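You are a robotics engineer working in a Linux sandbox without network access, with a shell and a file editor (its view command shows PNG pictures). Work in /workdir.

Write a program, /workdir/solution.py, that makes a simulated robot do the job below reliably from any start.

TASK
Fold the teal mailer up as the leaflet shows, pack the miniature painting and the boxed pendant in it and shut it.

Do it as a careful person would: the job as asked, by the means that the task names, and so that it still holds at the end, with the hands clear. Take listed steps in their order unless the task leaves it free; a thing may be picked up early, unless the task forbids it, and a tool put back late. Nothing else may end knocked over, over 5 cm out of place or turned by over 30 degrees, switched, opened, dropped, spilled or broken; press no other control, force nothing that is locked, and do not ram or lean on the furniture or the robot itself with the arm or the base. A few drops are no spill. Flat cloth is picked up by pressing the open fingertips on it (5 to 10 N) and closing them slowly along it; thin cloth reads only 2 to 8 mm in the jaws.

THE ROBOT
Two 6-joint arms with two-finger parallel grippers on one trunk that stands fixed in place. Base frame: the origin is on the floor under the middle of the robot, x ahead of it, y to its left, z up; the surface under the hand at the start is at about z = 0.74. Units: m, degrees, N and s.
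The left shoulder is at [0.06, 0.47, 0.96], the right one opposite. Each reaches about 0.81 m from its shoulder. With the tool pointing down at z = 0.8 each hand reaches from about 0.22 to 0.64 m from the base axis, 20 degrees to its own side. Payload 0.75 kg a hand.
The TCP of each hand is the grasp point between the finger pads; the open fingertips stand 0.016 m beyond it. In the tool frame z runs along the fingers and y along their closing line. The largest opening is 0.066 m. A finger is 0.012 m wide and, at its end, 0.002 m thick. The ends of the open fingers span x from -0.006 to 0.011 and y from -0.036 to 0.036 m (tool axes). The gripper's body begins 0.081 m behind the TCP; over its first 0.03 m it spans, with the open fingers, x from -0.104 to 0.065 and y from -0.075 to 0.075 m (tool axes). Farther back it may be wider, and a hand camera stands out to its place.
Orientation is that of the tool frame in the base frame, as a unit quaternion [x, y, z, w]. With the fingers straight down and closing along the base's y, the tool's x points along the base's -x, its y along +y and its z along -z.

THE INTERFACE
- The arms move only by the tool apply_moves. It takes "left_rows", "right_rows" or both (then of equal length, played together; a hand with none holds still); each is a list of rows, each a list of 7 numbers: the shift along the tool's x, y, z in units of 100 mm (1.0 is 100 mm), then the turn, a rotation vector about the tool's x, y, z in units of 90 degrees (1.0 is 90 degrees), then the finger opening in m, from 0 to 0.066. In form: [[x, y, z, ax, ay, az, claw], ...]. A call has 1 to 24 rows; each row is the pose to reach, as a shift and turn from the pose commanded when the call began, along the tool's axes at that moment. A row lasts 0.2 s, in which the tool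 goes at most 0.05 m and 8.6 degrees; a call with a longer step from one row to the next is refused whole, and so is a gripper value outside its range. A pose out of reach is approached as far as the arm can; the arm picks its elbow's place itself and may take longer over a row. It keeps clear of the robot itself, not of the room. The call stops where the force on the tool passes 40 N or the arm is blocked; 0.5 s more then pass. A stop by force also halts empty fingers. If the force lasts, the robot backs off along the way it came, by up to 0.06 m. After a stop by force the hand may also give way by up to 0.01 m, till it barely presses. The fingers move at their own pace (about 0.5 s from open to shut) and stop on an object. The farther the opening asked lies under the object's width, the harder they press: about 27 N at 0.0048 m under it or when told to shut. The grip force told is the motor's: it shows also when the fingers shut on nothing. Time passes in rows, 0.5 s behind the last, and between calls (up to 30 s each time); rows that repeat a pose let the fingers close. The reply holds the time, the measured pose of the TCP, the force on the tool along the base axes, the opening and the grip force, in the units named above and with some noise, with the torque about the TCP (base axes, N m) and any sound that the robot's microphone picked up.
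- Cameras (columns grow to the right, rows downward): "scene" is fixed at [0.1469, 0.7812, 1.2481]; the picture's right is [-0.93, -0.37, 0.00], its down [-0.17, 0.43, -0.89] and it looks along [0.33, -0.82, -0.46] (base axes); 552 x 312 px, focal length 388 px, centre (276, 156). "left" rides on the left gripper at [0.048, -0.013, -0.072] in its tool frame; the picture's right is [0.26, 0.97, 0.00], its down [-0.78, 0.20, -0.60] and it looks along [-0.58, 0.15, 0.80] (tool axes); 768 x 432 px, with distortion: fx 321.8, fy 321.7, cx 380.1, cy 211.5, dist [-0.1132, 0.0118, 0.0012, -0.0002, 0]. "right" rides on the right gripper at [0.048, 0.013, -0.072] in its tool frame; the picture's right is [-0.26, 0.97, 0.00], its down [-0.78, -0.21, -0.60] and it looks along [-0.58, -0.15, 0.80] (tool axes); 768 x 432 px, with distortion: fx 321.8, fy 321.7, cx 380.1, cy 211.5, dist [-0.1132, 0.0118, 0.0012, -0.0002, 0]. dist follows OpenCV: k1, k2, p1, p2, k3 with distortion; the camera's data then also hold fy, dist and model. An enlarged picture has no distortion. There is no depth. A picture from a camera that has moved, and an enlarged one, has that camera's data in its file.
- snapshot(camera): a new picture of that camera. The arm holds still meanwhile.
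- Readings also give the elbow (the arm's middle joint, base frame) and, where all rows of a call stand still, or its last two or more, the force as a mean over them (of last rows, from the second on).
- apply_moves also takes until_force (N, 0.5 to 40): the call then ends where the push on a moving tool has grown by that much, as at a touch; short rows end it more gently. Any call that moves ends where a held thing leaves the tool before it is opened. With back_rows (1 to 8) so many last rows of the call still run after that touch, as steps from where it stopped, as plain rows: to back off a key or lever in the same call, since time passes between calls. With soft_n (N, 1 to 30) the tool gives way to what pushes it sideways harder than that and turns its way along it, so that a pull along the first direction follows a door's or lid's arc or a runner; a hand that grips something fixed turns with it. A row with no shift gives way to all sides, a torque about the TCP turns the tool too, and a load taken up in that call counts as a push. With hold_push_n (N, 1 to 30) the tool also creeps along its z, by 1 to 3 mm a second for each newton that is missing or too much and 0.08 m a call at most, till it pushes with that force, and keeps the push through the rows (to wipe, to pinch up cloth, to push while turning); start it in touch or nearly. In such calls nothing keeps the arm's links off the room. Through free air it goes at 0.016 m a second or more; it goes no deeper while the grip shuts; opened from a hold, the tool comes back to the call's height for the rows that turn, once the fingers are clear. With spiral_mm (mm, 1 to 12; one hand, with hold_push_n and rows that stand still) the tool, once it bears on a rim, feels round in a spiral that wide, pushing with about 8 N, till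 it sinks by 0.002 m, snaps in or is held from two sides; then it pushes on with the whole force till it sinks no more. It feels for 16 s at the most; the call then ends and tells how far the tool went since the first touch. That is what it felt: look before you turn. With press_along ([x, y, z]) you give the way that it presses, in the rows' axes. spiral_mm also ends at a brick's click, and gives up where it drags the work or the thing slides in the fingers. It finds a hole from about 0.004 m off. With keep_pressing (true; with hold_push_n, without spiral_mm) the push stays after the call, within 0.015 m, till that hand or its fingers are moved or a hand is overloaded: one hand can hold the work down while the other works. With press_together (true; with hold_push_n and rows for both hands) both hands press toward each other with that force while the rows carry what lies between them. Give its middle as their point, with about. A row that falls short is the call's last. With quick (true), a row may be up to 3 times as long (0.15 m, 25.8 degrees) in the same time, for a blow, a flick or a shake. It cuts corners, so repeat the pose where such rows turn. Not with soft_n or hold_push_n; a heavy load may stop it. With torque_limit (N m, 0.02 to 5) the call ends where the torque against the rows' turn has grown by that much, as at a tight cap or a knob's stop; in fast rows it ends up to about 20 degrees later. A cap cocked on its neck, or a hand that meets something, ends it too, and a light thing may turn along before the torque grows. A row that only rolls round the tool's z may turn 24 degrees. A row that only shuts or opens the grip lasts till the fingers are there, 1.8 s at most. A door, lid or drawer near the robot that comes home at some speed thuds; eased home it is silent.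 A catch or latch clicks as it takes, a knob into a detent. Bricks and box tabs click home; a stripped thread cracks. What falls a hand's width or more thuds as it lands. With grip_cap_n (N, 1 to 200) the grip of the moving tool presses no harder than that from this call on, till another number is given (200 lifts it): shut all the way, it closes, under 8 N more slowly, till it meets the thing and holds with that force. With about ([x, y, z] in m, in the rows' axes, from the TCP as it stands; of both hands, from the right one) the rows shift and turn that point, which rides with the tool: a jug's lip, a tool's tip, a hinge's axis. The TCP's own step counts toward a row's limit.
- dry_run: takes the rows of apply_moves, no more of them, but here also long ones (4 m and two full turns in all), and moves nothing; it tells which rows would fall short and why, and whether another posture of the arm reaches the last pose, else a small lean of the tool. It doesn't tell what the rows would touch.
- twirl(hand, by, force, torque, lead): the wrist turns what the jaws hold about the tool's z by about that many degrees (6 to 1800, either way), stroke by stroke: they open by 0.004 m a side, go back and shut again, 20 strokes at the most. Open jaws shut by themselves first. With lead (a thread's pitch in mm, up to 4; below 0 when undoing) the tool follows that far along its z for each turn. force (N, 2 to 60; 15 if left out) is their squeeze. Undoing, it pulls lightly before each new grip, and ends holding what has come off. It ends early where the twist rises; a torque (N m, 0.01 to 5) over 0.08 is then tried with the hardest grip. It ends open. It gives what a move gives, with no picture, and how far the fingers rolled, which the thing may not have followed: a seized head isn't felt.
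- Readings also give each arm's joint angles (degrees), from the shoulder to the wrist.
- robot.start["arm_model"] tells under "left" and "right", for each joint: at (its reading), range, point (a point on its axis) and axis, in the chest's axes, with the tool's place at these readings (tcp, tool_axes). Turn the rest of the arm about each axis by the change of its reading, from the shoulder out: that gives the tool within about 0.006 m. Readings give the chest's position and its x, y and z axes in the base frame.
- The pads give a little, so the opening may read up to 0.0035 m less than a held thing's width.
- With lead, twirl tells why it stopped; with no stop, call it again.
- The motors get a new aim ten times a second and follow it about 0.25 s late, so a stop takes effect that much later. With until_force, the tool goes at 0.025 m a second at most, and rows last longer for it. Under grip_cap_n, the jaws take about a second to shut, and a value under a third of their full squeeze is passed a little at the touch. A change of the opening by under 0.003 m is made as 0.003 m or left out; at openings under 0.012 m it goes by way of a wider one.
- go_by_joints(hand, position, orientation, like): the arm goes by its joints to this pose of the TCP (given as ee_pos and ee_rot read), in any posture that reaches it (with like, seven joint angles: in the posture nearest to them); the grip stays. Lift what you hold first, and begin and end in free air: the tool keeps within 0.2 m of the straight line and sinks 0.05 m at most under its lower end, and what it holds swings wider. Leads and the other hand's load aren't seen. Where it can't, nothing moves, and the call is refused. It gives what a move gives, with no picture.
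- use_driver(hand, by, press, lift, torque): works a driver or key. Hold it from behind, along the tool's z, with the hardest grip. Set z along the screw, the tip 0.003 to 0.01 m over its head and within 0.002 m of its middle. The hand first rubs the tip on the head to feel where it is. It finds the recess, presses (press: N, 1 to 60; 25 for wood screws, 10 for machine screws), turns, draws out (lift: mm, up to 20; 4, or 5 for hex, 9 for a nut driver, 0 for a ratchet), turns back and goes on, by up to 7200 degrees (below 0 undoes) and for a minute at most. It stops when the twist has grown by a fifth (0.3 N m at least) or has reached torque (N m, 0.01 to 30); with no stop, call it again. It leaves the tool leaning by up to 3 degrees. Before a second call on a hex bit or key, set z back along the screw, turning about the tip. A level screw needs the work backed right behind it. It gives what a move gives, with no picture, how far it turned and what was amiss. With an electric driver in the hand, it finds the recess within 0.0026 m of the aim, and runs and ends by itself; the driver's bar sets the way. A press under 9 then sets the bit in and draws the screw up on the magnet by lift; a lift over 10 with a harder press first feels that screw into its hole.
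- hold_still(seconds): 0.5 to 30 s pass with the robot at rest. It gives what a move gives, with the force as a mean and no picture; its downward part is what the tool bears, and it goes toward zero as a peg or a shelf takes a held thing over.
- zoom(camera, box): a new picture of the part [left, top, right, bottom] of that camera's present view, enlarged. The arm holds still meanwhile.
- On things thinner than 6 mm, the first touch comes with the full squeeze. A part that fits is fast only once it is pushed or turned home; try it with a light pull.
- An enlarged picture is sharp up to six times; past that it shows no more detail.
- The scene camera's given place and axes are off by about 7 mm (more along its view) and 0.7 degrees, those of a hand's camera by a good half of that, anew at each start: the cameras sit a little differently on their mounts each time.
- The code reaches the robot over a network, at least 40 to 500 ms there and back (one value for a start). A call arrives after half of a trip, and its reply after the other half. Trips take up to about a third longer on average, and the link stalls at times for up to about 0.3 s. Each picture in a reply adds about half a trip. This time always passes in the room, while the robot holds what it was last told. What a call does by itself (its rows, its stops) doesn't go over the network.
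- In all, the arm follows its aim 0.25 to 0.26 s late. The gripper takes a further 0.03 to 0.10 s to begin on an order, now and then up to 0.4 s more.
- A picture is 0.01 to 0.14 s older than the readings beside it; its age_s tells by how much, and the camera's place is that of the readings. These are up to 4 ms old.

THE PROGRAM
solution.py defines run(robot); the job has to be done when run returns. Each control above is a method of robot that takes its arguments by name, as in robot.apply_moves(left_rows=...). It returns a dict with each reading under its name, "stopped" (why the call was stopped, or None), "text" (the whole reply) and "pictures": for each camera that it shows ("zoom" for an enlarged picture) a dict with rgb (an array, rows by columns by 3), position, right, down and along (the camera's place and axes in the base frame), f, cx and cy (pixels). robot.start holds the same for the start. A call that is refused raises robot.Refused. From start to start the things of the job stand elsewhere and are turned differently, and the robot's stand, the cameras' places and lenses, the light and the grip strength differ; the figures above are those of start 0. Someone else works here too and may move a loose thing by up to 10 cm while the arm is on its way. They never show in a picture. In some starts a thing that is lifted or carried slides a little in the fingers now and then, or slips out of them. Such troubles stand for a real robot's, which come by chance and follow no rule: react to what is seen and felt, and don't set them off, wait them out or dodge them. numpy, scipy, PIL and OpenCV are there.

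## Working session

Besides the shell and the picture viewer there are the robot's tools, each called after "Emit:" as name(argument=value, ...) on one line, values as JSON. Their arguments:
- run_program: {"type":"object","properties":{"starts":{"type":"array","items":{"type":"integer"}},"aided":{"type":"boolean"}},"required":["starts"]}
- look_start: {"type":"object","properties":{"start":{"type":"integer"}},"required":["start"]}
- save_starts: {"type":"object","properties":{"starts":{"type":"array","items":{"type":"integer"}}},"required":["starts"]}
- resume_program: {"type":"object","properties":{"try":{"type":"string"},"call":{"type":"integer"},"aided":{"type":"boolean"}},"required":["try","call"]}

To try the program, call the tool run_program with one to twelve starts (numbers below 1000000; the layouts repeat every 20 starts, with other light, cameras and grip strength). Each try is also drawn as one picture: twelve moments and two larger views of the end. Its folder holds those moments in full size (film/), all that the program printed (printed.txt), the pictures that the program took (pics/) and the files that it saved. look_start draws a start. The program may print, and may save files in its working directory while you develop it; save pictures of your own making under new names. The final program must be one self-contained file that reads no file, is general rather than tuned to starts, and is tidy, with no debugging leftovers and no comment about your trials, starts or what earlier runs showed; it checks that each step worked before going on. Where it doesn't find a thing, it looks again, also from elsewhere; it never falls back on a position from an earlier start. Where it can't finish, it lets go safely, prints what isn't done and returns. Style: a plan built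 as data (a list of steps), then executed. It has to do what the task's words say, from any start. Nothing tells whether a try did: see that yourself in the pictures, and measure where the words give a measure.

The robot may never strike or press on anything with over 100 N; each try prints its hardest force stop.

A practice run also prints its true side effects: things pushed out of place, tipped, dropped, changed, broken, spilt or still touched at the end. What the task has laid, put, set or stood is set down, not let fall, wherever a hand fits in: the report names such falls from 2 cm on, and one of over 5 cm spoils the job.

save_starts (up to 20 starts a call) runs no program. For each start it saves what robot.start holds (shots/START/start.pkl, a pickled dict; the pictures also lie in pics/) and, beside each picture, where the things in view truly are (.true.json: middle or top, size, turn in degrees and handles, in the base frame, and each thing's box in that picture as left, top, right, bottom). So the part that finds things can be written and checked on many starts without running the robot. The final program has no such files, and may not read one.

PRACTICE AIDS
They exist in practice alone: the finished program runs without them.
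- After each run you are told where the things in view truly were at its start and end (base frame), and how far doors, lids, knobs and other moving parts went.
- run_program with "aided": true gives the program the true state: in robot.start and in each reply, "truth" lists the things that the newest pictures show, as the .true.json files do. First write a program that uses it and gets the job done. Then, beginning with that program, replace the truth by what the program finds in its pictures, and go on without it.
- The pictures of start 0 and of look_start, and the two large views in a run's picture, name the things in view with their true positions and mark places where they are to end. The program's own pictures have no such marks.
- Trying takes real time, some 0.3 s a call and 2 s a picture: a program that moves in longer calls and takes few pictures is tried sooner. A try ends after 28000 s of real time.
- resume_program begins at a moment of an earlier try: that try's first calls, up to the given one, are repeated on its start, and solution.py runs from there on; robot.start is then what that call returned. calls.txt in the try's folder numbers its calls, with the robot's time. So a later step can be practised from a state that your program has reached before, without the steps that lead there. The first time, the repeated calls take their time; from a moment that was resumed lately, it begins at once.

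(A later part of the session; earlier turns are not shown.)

```bash
cd /workdir; ls; wc -l dev/*.py; cat dev/mk.sh
```

```text
dev
pics
runs
shots
solution.py
start0
state.pkl
tmp
    54 dev/aid.py
   287 dev/bench.py
    16 dev/c1.py
   255 dev/core.py
   230 dev/core_046.py
   114 dev/dbg.py
    21 dev/e1.py
    18 dev/e10.py
    20 dev/e11.py
     7 dev/e12.py
    25 dev/e13.py
    21 dev/e14.py
    28 dev/e15.py
    25 dev/e16.py
    22 dev/e17.py
    19 dev/e18.py
    17 dev/e19.py
    24 dev/e2.py
    12 dev/e20.py
    21 dev/e21.py
    31 dev/e22.py
    36 dev/e23.py
    35 dev/e24.py
    23 dev/e3.py
    19 dev/e4.py
    21 dev/e5.py
    19 dev/e6.py
    20 dev/e7.py
    26 dev/e8.py
    28 dev/e9.py
    50 dev/geo.py
    45 dev/h6.py
   761 dev/job.py
    31 dev/lib0.py
    81 dev/lib1.py
   109 dev/lib2.py
     7 dev/loc.py
    28 dev/off.py
    77 dev/s1.py
    87 dev/s1b.py
   108 dev/s2.py
   178 dev/s3.py
   275 dev/s4.py
   275 dev/s4_ok046.py
   302 dev/see.py
   166 dev/sim.py
    67 dev/vis.py
    16 dev/vt.py
  4157 total
#!/bin/bash
# mk.sh [UPTO]  -> debug build ; mk.sh final -> final build
cd /workdir
if [ "$1" = final ]; then cat dev/core.py dev/see.py dev/bench.py dev/job.py > solution.py
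else (cat dev/core.py dev/see.py dev/bench.py dev/job.py dev/dbg.py; echo "UPTO = ${1:-99}") > solution.py; fi
python3 -c "compile(open('solution.py').read(),'s','exec')"
```

```bash
cd /workdir; cat dev/job.py
```

```text
X, Y, Z = np.eye(3)
FRONT_HINGE, BACK_HINGE = ((0, -51.4, 1.5), -X), ((0, 51.6, 1.5), X)
SIDE_HINGE, INNER_HINGE = ((88.3, 0, 1.5), -Y), ((149, 0, 1.5), -Y)
DRAG_SPOTS = [(118, 0), (118, 35), (118, -35), (103, 76), (103, -76), (55, 150)]
# Where the wrists (of the hand that lifts the lid, and of the other) and the lowest parts of the hands get to
# while the front and back wall are raised.
LEAD_WRISTS = [(154, 187, 216), (89, 118, 178), (170, -70, 290)]
OTHER_WRISTS = [(-13, -13, 215), (-32, -60, 250), (-100, -15, 240)]
LOW_PARTS = [(-7, -160), (-62, -160)]
STAND = 0.186
LID_ANGLES = list(product(range(-5, 95, 3), range(24, 117, 8)))
SIDE_ANGLES = [(outer, rolled, rolled) for outer in range(0, 91, 10) for rolled in (8, 25, 45, 60, 75, 89)]


def swung(hinge, point, deg):
    origin, axis = hinge
    return origin + turn(axis, deg) @ (np.array(point, float) - origin)


def posed(points, poses):
    """These points (mm, mailer frame) at each pose (x, y, yaw) of the mailer."""
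    c, s = np.cos(poses[..., 2:]), np.sin(poses[..., 2:])
    x, y, z = np.divide([(*p, 0)[:3] for p in points], 1000).T
    return np.stack([poses[..., :1] + c * x - s * y, poses[..., 1:2] + s * x + c * y, TABLE + z + 0 * c], -1)


def up(deg):
    """Along a flap that is tipped this far from upright toward the front."""
    return np.array([0, -sin(deg), cos(deg)])


def squared(R, item):
    """By how many degrees these tool axes have to turn to close across the item."""
    turned = np.degrees(item.state[2] - np.arctan2(R[1, 1], R[0, 1]))
    return (turned + item.symmetry / 2) % item.symmetry - item.symmetry / 2


def side_hinges(hand):
    return [f'{hand.name} {part}' for part in ('outer wall', 'wall top', 'inner wall')]


class Job(Bench):
    """The steps of the job, and the tests that tell whether each is done."""

    def __init__(self, robot):
        super().__init__(robot)
        self.outline = np.unique(self.mailer.rims[::6, 1:3] * 1000, axis=0)
        self.surveyed, self.lead = False, 1
        self.places, self.slots, self.clicks_before = {}, {}, {}

    # Getting ready

    def survey(self):
        hands = list(self.hands.values())
        for trim in (self.scene_trim, *(hand.trim for hand in hands)):
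            trim[:] = 0
        for hand in hands:
            hand.restart(hand.command)
        self.overview = View(self.take(self.robot.snapshot(camera='scene'))['pictures']['scene'], self.scene_trim)
        first = [self.overview, *map(self.hand_view, hands)]
        if not self.find_blank(first):
            raise Trouble('the flat mailer cannot be found')
        shift = np.clip(0.6 * (self.mailer.centre - [0.35, 0, TABLE]), [0, -0.05, 0], [0.04, 0.05, 0])
        views = []
        for tip, camera, toward, by in SURVEY_POSES:
            self.fly(*[(hand, beside(hand, *tip) + shift, leaning(hand.side * camera + 180, hand.side * toward, by), OPEN)
                       for hand in hands])
            views += map(self.hand_view, hands)
        views.append(self.scene_view(self.mailer, 0.04))
        if not self.calibrate(views):
            raise Trouble('the pictures of the mailer do not agree')
        for hand in hands:
            hand.restart(hand.command)
        for view in first:
            view.settle(0)
        self.withdraw(*hands)
        for item in self.items.values():
            if not self.find_anywhere(item, first + views[:2]):
                self.find(item)
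        self.map_table(first + views)
        self.choose_places()
        self.surveyed = True

    def choose_places(self):
        """Where the mailer is to lie while its walls are raised and afterwards, clear of all else and within reach."""
        home = np.array([max(0.355, self.edge + 0.06), 0, -np.pi / 2])
        poses = home + np.mgrid[-0.05:0.021:0.005, -0.1:0.101:0.01, -0.5:0.51:0.05].reshape(3, -1).T
        scores = {}
        for lead in (1, -1):
            reach = [np.linalg.norm(posed(np.multiply(wrists, [lead, 1, 1]), poses) - shoulder(side), axis=2).max(1)
                     for side, wrists in ((lead, LEAD_WRISTS), (-lead, OTHER_WRISTS))]
            p, R = forward(-lead, self.hands[-lead].joints(np.array([0.27, 0, TABLE + 0.02]), leaning(90 * lead, 0, 0)))
            misread = (p - 0.095 * R[:, 2])[0] - 0.27
            margins = [0.585 - np.maximum(*reach), self.room_at(posed(self.outline, poses)).min(1) - 0.008,
                       posed(np.multiply(LOW_PARTS, [lead, 1]), poses)[..., 0].min(1) + misread - STAND - 0.003,
                       poses[:, 0] - self.edge - 0.05]
            scores[lead] = np.min(margins, 0).clip(None, 0.006) - 0.02 * np.linalg.norm((poses - home) * [1, 1, 0.2], axis=1)
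        self.lead = max(scores, key=lambda lead: scores[lead].max())
        self.places = {'flat': poses[scores[self.lead].argmax()], 'home': home}
        for item, slot in zip(sorted(self.items.values(), key=lambda item: item.state[1]), (31, -31)):
            self.slots[item] = slot

    def route(self, place):
        """Poses on the mailer's way there, bowed toward the robot as far as other things call for."""
        start, t = self.mailer.state[:3], np.linspace(0, 1, 23)[:, None]
        way = self.places[place] - start
        routes = np.array([start + way * t - np.sin(np.pi * t) * [bow, 0, 0]
                           for bow in np.arange(0, min(0.061, 0.001 + 0.5 * np.linalg.norm(way * [1, 1, 0.2])), 0.01)])
        room = self.room_at(posed(self.outline, routes)).min(2)[:, 1:-1].clip(0, 0.024)
        return routes[(room.sum(1) * (place == 'flat')).round(3).argmax()]

    def clearance(self, points, item):
        """How far the item, at these places, keeps from where the mailer and the fingers still have to go."""
        walls_up = self.mailer['back wall'] > 45
        poses = self.route('home') if walls_up else np.r_[self.route('flat'), [self.places['home']]]
        swept = posed([p for p in self.outline if p[1] < 110 or not walls_up], poses).reshape(-1, 3)
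        fingers = posed([(x, y) for x in (-262, -230, 230, 262) for y in (-30, 0)], self.places['home'])
        return np.linalg.norm(points[:, None, :2] - np.r_[swept, fingers][:, :2], axis=2).min(1) - item.radius

    def is_handy(self, item):
        x, y = item.state[:2]
        return 0.35 < x < 0.48 and 0.22 < abs(y) < 0.5 and abs(squared(leaning(0, 0, 0), item)) < 25

    def lies_ready(self, name):
        item = self.items[name]
        self.look()
        self.find(item)
        return self.is_handy(item) and self.clearance(item.centre[None], item)[0] > 0.006

    def parking_place(self, hand, item):
        spots = np.mgrid[0.36:0.46:0.01, 0.26:0.48:0.01, TABLE:1].reshape(3, -1).T * [1, -hand.side, 1]
        margins = [self.clearance(spots, item) - 0.012, self.room_at(spots) - item.radius, spots[:, 0] - self.edge - 0.055,
                   *(np.linalg.norm(spots - other.centre, axis=1) - 0.11 for other in self.items.values() if other is not item)]
        return spots[(np.min(margins, 0).clip(None, 0.008) - 0.02 * np.linalg.norm(spots - [0.38, 0, TABLE], axis=1)).argmax()]

    def move_aside(self, name):
        item = self.items[name]
        hand = self.hands[-1 if item.state[1] > 0 else 1]
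        place = self.parking_place(hand, item)
        R = leaning(180, 0, np.interp(item.state[0], [0.24, 0.31, 0.48, 0.56], [25, 0, 0, -25]))
        self.pick(hand, item, R)
        self.go(hand, (hand.aim() + 0.012 * Z,), speed=0.006)
        self.fly((hand, place + 0.018 * Z, R))
        self.set_down(hand, place)
        self.go(hand, (place + 0.08 * Z,), speed=0.02)
        self.withdraw(hand)

    def pick(self, hand, item, R):
        """Grip the item with the tool leant as in R, and turned as little from R as will do."""
        def grip():
            return yawed(squared(R, item)) @ R

        hand.finger = 0
        clear_of_lid = hand.box.along(0, -0.035, 0) * (item.floor > TABLE)
        self.fly((hand, item.centre + 0.11 * Z + clear_of_lid, grip(), OPEN))
        for height, leeway in ((0.045, 0.035), (0.03, 0.008)):
            before = item.centre
            if not self.read_item(item, [self.hand_view(hand), self.scene_view(item, 0.1)], 0.12):
                raise Trouble(f'the {item.name} is not under the hand')
            if np.linalg.norm(item.centre - before) > leeway:
                raise Trouble(f'the {item.name} has been moved')
            self.fly((hand, item.centre + height * Z, grip()))
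        self.go(hand, (item.centre + 0.006 * Z,), speed=0.008)
        hand.squeeze = 0.02
        self.go(hand, (None, None, item.width), rest=3)
        if not -0.007 < hand.opening - item.width < 0.003:
            raise Trouble(f'the {item.name} is not in the fingers')
        hand.load, item.floor = item, TABLE

    def set_down(self, hand, place):
        self.go(hand, (place + 0.005 * Z,), speed=0.004, rest=1)
        item, hand.load, hand.squeeze = hand.load, None, 0.0
        item.state[:3] = *place[:2], np.arctan2(*hand.goal[1][1::-1, 1])
        self.go(hand, (None, None, item.width + 0.008), rest=2)

    def lies_at(self, place, leeway=0.008):
        self.look()
        off = self.mailer.state[:3] - self.places[place]
        return max(np.hypot(*off[:2]), 0.145 * abs(off[2])) < leeway

    def drag(self, place):
        """Slide the mailer along under a fingertip of each hand."""
        self.release()
        route, walls_up = self.route(place), self.mailer['front wall'] > 3
        route = route[abs(route[:, 2] - route[0, 2]) < 0.62]
        spots = [(side * x, y) for x, y in DRAG_SPOTS[:1 if walls_up else None] for side in HAND_OF]
        tracks = posed(spots, route).transpose(1, 0, 2) + 0.003 * Z
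        margin = {side: np.minimum(tracks[..., 0] - 0.27,
                                   0.57 - np.linalg.norm(tracks + [0, -0.09 * side, 0.2] - shoulder(side), axis=2)).min(1)
                  for side in HAND_OF}
        apart = (tracks[:, None, :, 1] - tracks[None, :, :, 1]).min(2)
        score = np.minimum(np.minimum.outer(margin[-1], margin[1]), apart - 0.14).clip(None, 0.01) + 0.01 * apart
        paths = {}
        for hand, k in zip(self.hands.values(), np.unravel_index(score.argmax(), score.shape)):
            way = unit(np.gradient(tracks[k], axis=0))
            paths[hand] = [(p, yawed(np.degrees(pose[2]) + 90 if walls_up else 0) @ leaning(180, -90 * hand.side, 25), 0.0,
                            5.3 * d - 12 * Z) for p, d, pose in zip(tracks[k], way, route)]
            hand.finger = 0
        for height in (0.06, 0.012):
            self.fly(*[(hand, stops[0][0] + height * Z, *stops[0][1:3]) for hand, stops in paths.items()])
        if self.has_shifted():
            raise Trouble('the mailer has been moved')
        self.play({hand: hand.path([stops[0][:1], (None, None, None, -12 * Z)], 0.005, rest=1) for hand, stops in paths.items()})
        self.play({hand: hand.path(stops[:1], 1) for hand, stops in paths.items()})
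        self.play(paths)
        self.mailer.state[:3] = route[-1]
        for _ in range(2):
            self.play({hand: hand.path([(None, None, None, hand.push + np.clip(0.7 * hand.missing_push(), -4, 4) * [1, 1, 0])])
                       for hand in paths})
        self.play({hand: hand.path([(None, None, None, -12 * Z), (None,), (hand.aim() + 0.07 * Z,)]) for hand in paths})
        self.withdraw(*paths)

    def has_shifted(self):
        before = self.mailer.state[:3].copy()
        self.look()
        return np.linalg.norm((self.mailer.state[:3] - before) * [1, 1, 0.12]) > 0.007

    # Holding and pushing

    def worker(self, side, hold):
        """The hand on this side, once the other one pins the mailer."""
        hand, (lean, gap, push, way) = self.hands[-side], HOLDS[hold]
        if (self.holder, self.holding) != (hand, hold):
            self.release()
            self.look()
            box, hand.finger = hand.box, 0
            self.fly((hand, box.at(way[0]), box.lean(*lean), gap))
            self.fly((hand, box.at(way[1])))
            if self.has_shifted():
                self.fly((hand, box.at(way[1]), box.lean(*lean)))
            self.fly((hand, box.at(way[2])))
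            self.go(hand, (box.at(way[3]),), speed=0.005)
            self.go(hand, (None, None, None, -push * Z), rest=1)
            self.holder, self.holding = hand, hold
        self.look()
        if np.linalg.norm(hand.box.local(hand.tip())[:2] - way[3][:2]) > 12:
            raise Trouble('the holding finger is not on its spot')
        return self.hands[side]

    def braced(self, hand, *stops, speed):
        """Go through the stops while the holding hand leans against the push."""
        paths, holder = {hand: hand.path(stops, speed)}, self.holder
        if holder:
            paths[holder] = [(holder.aim(), holder.goal[1], holder.gap, np.r_[-0.7 * push[:2], holder.push[2]])
                             for *_, push in paths[hand]]
        self.play(paths)

    def track(self, hand, stops, speed, most):
        """Go through the stops, adding what force was missing at the one before."""
        extra = np.zeros(3)
        for p, R, gap, push in stops:
            self.braced(hand, (p, R, gap, push + extra), speed=speed)
            extra = np.clip(extra + 0.65 * hand.missing_push(), -most, most)
            if np.linalg.norm(hand.tip() - hand.aim()) > 0.016:
                raise Trouble(f'the {hand.name} hand is held up')

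    def catch(self, hand, edge, outward, R, push):
        """Set an open finger down beside a flap's edge and press it against the edge."""
        box, out, edge = hand.box, 7 * heading(outward), np.array([*edge, 0.0])
        hand.lead_with(R, box.along(out))
        self.fly((hand, box.at(edge + out + 40 * Z), R, OPEN))
        self.fly((hand, box.at(edge + out + 6 * Z)))
        self.go(hand, (box.at(edge + out - Z), None, None, -3 * Z), speed=0.003)
        edge[2] = min(box.local(hand.tip())[2] - 0.8, 2)
        self.braced(hand, (box.at(edge), None, None, box.along(push) * min(1, 5 / np.linalg.norm(push)) - 3 * Z),
                    (None, None, None, box.along(push) - 4 * Z), speed=0.03)

    def is_bent(self, name, least):
        self.look()
        return self.mailer[name] >= least

    def is_lifted(self, name, x, y, least):
        self.look()
        return self.mailer.point(name, x, y)[2] >= TABLE + least / 1000

    # The front and back wall

    def crease_front_wall(self):
        hand = self.worker(-self.lead, 'front')
        box, edge, way = hand.box, (32, -110.3, -1), heading(100)
        self.fly((hand, box.at(120, -80, 110), box.tool(270, 4, 0, -1), OPEN))
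        self.doubt(['front wall'], 7, range(0, 31, 3))
        self.catch(hand, edge[:2], 270, box.tool(270, 4, 0, -1), 13 * way)
        for angle, force in ((8, 13), (16, 13), (22, 12.7), (28, 11.8)):
            self.braced(hand, (box.at(swung(FRONT_HINGE, edge, angle)), None, None, box.along(way) * force), speed=0.004)
        self.braced(hand, (box.at(swung(FRONT_HINGE, edge, 20)),), (box.at(32, -120, 12),), speed=0.005)
< truncated lines 289-485 >
...(hand, (box.at(swung(SIDE_HINGE, (88.3 + radius, -4, -1), angle)), box.tool(0, lean, -5, -1), 0.0,
                               box.along(-2, 0, 0.6)), speed=0.01)

    def seat_side(self, hand, R):
        """Pinch the double wall shut and slide the grip down, which draws the tab into its slot."""
        box, clicks = hand.box, self.clicks
        hand.lead_with(R, box.along(X))
        for height in (11, 10, 9, 9, 9, 9):
            self.go(hand, (box.at(90, -4, height), R, 0.0), rest=3)
            if hand.opening < 0.012:
                break
            self.go(hand, (None, None, hand.opening + 0.004), rest=1)
        else:
            raise Trouble(f'the {hand.name} inner wall is jammed')
        for grip, push in ((9, 10), (12, 17)):
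            if self.clicks == clicks:
                lower = np.maximum(hand.tip() - 0.006 * Z, [-1, -1, TABLE + 0.008])
                self.go(hand, (lower, None, None, -push * Z), speed=0.002, rest=3, grip_cap_n=grip)
        self.go(hand, (None,))
        hand.finger, hand.gap, hand.goal = 0, 0.009, (hand.pose()[0], R)
        self.go(hand, (None, None, 0.02), (None, None, OPEN), rest=3, grip_cap_n=200)
        self.go(hand, (box.at(92, -6, 45),), (box.at(98, -15, 110),), speed=0.012)
        self.withdraw(hand)

    def press_side(self, hand):
        box = hand.box
        self.fly((hand, box.at(110, -30, 100), box.tool(90, -22, 0, -1), 0.0))
        self.fly((hand, box.at(83, -5, 76)))
        self.go(hand, (box.at(83, -4, 64),), speed=0.004)
        self.go(hand, (None, None, None, -16 * Z), rest=2)
        self.go(hand, (None,), (box.at(86, -20, 85),), (box.at(120, -40, 110),))
        self.withdraw(hand)

    def is_rolled(self, side):
        self.look()
        outer, top, inner = side_hinges(self.hands[side])
        return self.mailer[outer] > 76 and self.mailer[top] + self.mailer[inner] > 116

    def is_locked(self, side):
        """Whether the side stands rolled and its tab was heard to click."""
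        if not self.is_rolled(side) or self.clicks <= self.clicks_before.get(side, np.inf):
            return False
        fixed = [*side_hinges(self.hands[side]), *(f'{HAND_OF[side]} {end} ear' for end in ('front', 'back'))]
        self.mailer.bend(fixed, [90, 92, 87, 89, 89])
        self.loose -= set(fixed)
        return True

    # The contents and the lid

    def fold_wing(self, side):
        """Sweep the wing round with one finger, then pinch it against the lid, so that it stays square."""
        hand = self.worker(side, 'box')
        box, name = hand.box, f'{hand.name} lid wing'
        lid, R = box.local(self.mailer.point('lid', 0, 162))[1] - 1.5, box.tool(90, 0, -72, 1)

        def stop(angle):
            out = np.array([sin(angle), cos(angle), 0])
            give = np.interp(angle, [0, 15, 20, 60, 90, 120], [4, -4.5, -4.5, -0.8, 0, 2])
            point = np.array([77.2 + 44 * cos(angle), lid + give - 44 * sin(angle), 112]) + 1.5 * out
            gap = min(OPEN, (lid + np.interp(angle, [90, 120], [25, 4]) - point[1]) / 1000)
            return box.at(point), R, gap, -3 * box.along(out * [1, angle < 90, 1])

        angles = [angle for angle in (0, 15, 35, 55, 75, 95, 115, 135) if angle > min(self.mailer[name], 80) - 25]
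        first = box.at(119, lid + 14, 112) if angles[0] == 0 else stop(angles[0])[0]
        hand.lead_with(R, box.along(-Y))
        self.fly((hand, first + box.along(0.05, 0, 0.013), R, OPEN))
        self.fly((hand, first))
        self.doubt([name], 94, range(0, 121, 3))
        for angle in angles:
            self.braced(hand, stop(angle), speed=0.008)
        self.go(hand, (box.at(24, lid - 21.3, 112), None, 0.0233), speed=0.008)
        self.go(hand, (box.at(26, lid - 6, 112), None, 0.007), speed=0.005, rest=6)
        self.go(hand, (box.at(26, lid - 26, 112), None, 0.04), (box.at(28, lid - 40, 112), None, OPEN), speed=0.006)
        self.go(hand, (box.at(58, lid - 57, 112),), speed=0.006)
        self.go(hand, (box.at(140, lid - 57, 125),))
        self.withdraw(hand)

    def is_packed(self, name):
        """Whether the item lies in the mailer and leaves room for what is still to come."""
        item = self.items[name]
        self.release()
        self.look()
        if item.floor == TABLE:
            self.find(item)
        return item.floor > TABLE and (abs(self.hands[1].box.local(item.centre)[0] - self.slots[item]) < 12
                                       or all(other.floor > TABLE for other in self.items.values()))

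    def pack(self, name):
        item, box = self.items[name], self.hands[1].box
        hand, x, outside = self.hands[1 if box.local(item.centre)[0] > 0 else -1], self.slots[item], item.floor == TABLE
        if outside and not self.is_handy(item):
            return self.move_aside(name)
        self.pick(hand, item, box.lean(*REACHING_IN))
        self.go(hand, (hand.aim() + 0.07 * Z,), speed=0.015)
        if outside:
            self.fly((hand, box.at(130 * hand.side, -60, 95), box.lean(*REACHING_IN)))
            self.look()
        self.fly((hand, box.at(x, -30, 90), box.lean(*REACHING_IN)))
        self.fly((hand, box.at(x, -6, 76)))
        self.go(hand, (box.at(x, -5, 50),), (box.at(x, -1, 20),), speed=0.012)
        self.set_down(hand, box.at(x, -1, 3))
        self.go(hand, (box.at(x, -3, 35),), (box.at(x, -25, 95),), speed=0.02)
        self.peek(hand, item)

    def lid_hand(self):
        """The hand nearer the lid, and where the lid's hinge and the lid are."""
        hand = self.hands[-1 if self.mailer.point('lid', 0, 110)[1] > 0.01 else 1]
        wall = self.mailer['back wall']
        return hand, np.array([0, 51.6 + 58.8 * cos(wall), 1.5 + 58.8 * sin(wall)]), wall + self.mailer['lid'] - 90

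    def bend_tuck_flap(self):
        hand, hinge, lid = self.lid_hand()
        box, start = hand.box, max(0, self.mailer['tuck flap'])

        def stop(angle, radius=22, gap=0.003, down=0):
            tilt = lid + min(5, angle / 3)
            R = box.axes @ turn(X, angle + tilt) @ box.axes.T @ box.tool(90, 0, -22, -1)
            return box.at(hinge + 99.5 * up(tilt) + radius * up(angle + tilt) + (0.4 * radius - 3.8) * X), R, gap, -down * Z

        self.fly((hand, box.at(150, 20, 240), stop(start)[1], 0.03))
        self.fly((hand, *stop(start, 70, 0.03)[:3]))
        self.fly((hand, *stop(start, 22, 0.03)[:3]))
        self.doubt(['lid'], self.mailer['lid'], range(-9, 16, 3))
        self.doubt(['tuck flap'], 47, range(0, 91, 3))
        hand.squeeze = 0.004
        self.go(hand, stop(start), rest=3)
        self.go(hand, stop(start, down=5.5))
        for last in (30, 60, 87):
            if last > start:
                self.go(hand, *[stop(angle, down=5.5) for angle in (last - 20, last - 10, last) if angle > start])
        self.dwell(3)
        self.go(hand, *[stop(angle, down=3) for angle in (77, 67, 57)], stop(47))
        hand.squeeze = 0.0
        self.go(hand, stop(47, 22, 0.02), rest=1)
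        self.go(hand, stop(47, 75, 0.02))
        self.go(hand, (hand.aim() + box.along(0.1, 0, 0.02),))
        self.withdraw(hand)

    def shut_lid(self):
        """Wedge lid and tuck flap between the open fingers, lower the flap in behind the front wall, press the lid home."""
        self.worker(self.lid_hand()[0].side, 'behind')
        hand, hinge, start = self.hands[-self.holder.side], *self.lid_hand()[1:]
        box, hinge, tuck = hand.box, hinge + 2 * X, self.mailer['tuck flap']

        def wedge(lid, flap, radius=45, slack=0, share=1):
            arm, lean = radius * up(lid + flap) + 1.5 * up(lid + flap - 90), np.interp(lid, [5, 16, 54, 60], [0, 6, 25, 27])
            gap = (1.5 - arm @ up(lid - 90)) / cos(lid - lean) + slack
            push = -4.5 * up(lid + flap - 90) - 2.8 * up(lid - 90) * (slack < 10)
            return box.at(hinge + 99.5 * up(lid) + arm), box.tool(90, -lean, -15, -1), min(OPEN, gap / 1000), share * box.along(push)

        def on_top(lid, lean, force):
            return (box.at(hinge + 61 * up(lid) + 1.5 * up(lid - 90)), box.tool(90, -lean, -15, -1), OPEN,
                    -box.along(up(lid - 90)) * force)

        p, R, *_ = wedge(start, tuck)
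        hand.lead_with(R, box.along(-Y))
        self.fly((hand, p + box.along(0.13, 0, 0.05), R, OPEN))
        self.fly((hand, p + box.along(0.01, 0, 0.05)))
        self.fly((hand, p + 0.008 * Z))
        self.doubt(['lid', 'tuck flap'], (91, 88), LID_ANGLES)
        bending = ((2, 60, 45, 30, 0.3), (3, 80, 45, 15, 0.8), (5, 98, 45, 4), (8, 109))
        self.track(hand, [wedge(min(start + more, max(start - more, 46)), flap, *rest) for more, flap, *rest in bending if flap > tuck], 0.008, 4)
        lowering = ((16, 109), (25, 110), (35, 111, 44), (44, 113, 42), (50, 115, 40), (56, 115, 37), (61, 115, 35), (66, 115, 33))
        self.track(hand, [wedge(*row) for row in lowering if row[0] > min(start + 8, 46)], 0.007, 4)
        hand.finger *= -1
        self.track(hand, [on_top(68, 20, 3)], 0.005, 4)
        self.track(hand, [on_top(77, 8, 4), on_top(85, 4, 5), on_top(90, 2, 6)], 0.005, 4)
        self.go(hand, on_top(91, 2, 10))
        self.dwell(8)
        self.go(hand, (None,), (hand.aim() + 0.08 * Z,), speed=0.01)
        self.withdraw(hand)
        self.release()

    def is_shut(self):
        self.look()
        return self.mailer['back wall'] + self.mailer['lid'] > 174 and self.mailer['tuck flap'] > 70

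    # Running the plan

    def relax(self, hand):
        """Bring the command back to where the hand has got to."""
        hand.finger, hand.gap = 0, hand.load.width if hand.load else max(hand.opening, 0)
        hand.goal, hand.push = forward(hand.side, hand.command, hand.trim), np.zeros(3)
        self.go(hand, (hand.tip(), hand.pose()[1]), speed=0.015, spin=4)

    def let_go(self, hand):
        item = hand.load
        if item:
            place = self.parking_place(hand, item)
            self.go(hand, (np.r_[hand.aim()[:2], TABLE + 0.09],), speed=0.015)
            self.fly((hand, place + 0.09 * Z))
            self.go(hand, (place + 0.02 * Z,), speed=0.015)
            self.set_down(hand, place)
        elif hand is not self.holder and hand.gap > 0.0015:
            hand.squeeze = 0.0
            self.go(hand, (None, None, min(OPEN, hand.gap + 0.03)), rest=2, grip_cap_n=200)

    def back_off(self, hand):
        back = hand.aim() - 0.07 * hand.goal[1][:, 2]
        back[0] = max(back[0], min(hand.aim()[0], 0.3))
        self.go(hand, (back,), (np.maximum(back, [0.28, -1, TABLE + 0.1]),), speed=0.012)

    def recover(self):
        """Let go of everything, setting down what is carried, and take the hands to their lookouts."""
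        for hand in sorted(set(self.hands.values()) - self.watching, key=lambda hand: hand is self.holder):
            for move in (self.relax, self.let_go, self.back_off):
                with suppress(Trouble):
                    move(hand)
            if hand.load:
                raise Trouble(f'the {hand.load.name} cannot be set down')
            self.withdraw(hand)
        self.holder = None

    def carry_out(self, step):
        """Work at a step till its test is met; tell whether it is."""
        for attempt in range(step.tries + 1):
            try:
                if set(self.hands.values()) - self.watching - {self.holder} and self.surveyed:
                    self.recover()
                if step.test[0](self, *step.test[1:]):
                    return True
                if attempt == step.tries:
                    break
                if step.place and not self.lies_at(step.place, 0.022):
                    self.drag(step.place)
                step.action[0](self, *step.action[1:])
            except (Trouble, self.robot.Refused) as trouble:
                print(f'{step.text}: {trouble}')
        return False


Step = namedtuple('Step', 'text action test place tries needed', defaults=(None, 5, True))
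CONTENTS = ('miniature painting', 'boxed pendant')


def make_plan():
    def fold(text, action, hinge, least, place=None, **more):
        return Step(text, action, (Job.is_bent, hinge, least), place, **more)

    clear_away = [Step(f'move the {name} out of the way', (Job.move_aside, name), (Job.lies_ready, name)) for name in CONTENTS]
    plan = [Step('find the things', (Job.survey,), (lambda job: job.surveyed,)),
            *clear_away,
            Step('lay the mailer straight', (Job.drag, 'flat'), (Job.lies_at, 'flat'), tries=7, needed=False),
            fold('crease the front wall', (Job.crease_front_wall,), 'front wall', 3.5, 'flat'),
            fold('fold the front wall up', (Job.fold_front_wall,), 'front wall', 72, 'flat'),
            fold('firm up the front wall', (Job.fold_front_wall,), 'front wall', 81, 'flat', tries=2, needed=False),
            Step('crease the back wall', (Job.crease_back_wall,), (Job.is_lifted, 'lid', 0, 197, 3), 'flat'),
            fold('lift the back wall', (Job.lift_back_wall,), 'back wall', 18, 'flat'),
            fold('fold the back wall up', (Job.fold_back_wall,), 'back wall', 68, 'flat'),
            Step('draw the mailer to the middle', (Job.drag, 'home'), (Job.lies_at, 'home'), tries=3, needed=False),
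            fold('firm up the back wall', (Job.fold_back_wall,), 'back wall', 80, 'home', tries=2, needed=False)]
    plan += [fold(f'fold the {HAND_OF[side]} {end} ear in', (Job.fold_ear, side, end), f'{HAND_OF[side]} {end} ear', 76, 'home')
             for side in (1, -1) for end in ('back', 'front')]
    plan += clear_away
    for side in (-1, 1):
        word = HAND_OF[side]
        plan += [fold('set the front wall upright', (Job.straighten_front_wall, side), 'front wall', 80, tries=2, needed=False),
                 fold('set the back wall upright', (Job.straighten_back_wall, side), 'back wall', 79, tries=2, needed=False),
                 Step(f'crease the {word} side', (Job.crease_side, side), (Job.is_lifted, f'{word} inner wall', side * 211, 0, 10)),
                 Step(f'roll the {word} side in', (Job.roll_side, side), (Job.is_locked, side), tries=6)]
    plan += [fold(f'fold the {HAND_OF[side]} lid wing', (Job.fold_wing, side), f'{HAND_OF[side]} lid wing', 84) for side in (1, -1)]
    plan += [Step(f'pack the {name}', (Job.pack, name), (Job.is_packed, name), tries=7) for name in CONTENTS]
    return plan + [fold('bend the tuck flap', (Job.bend_tuck_flap,), 'tuck flap', 35),
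                   Step('shut the lid', (Job.shut_lid,), (Job.is_shut,))]


def run(robot):
    job, plan = Job(robot), make_plan()
    for number, step in enumerate(plan):
        if not job.carry_out(step) and step.needed:
            try:
                job.recover()
            except (Trouble, robot.Refused) as trouble:
                print(f'The hands could not be drawn clear: {trouble}')
            print('Not done:', '; '.join(later.text for later in plan[number:] if later.needed))
            return
    print('The mailer is folded, packed and shut.')
```

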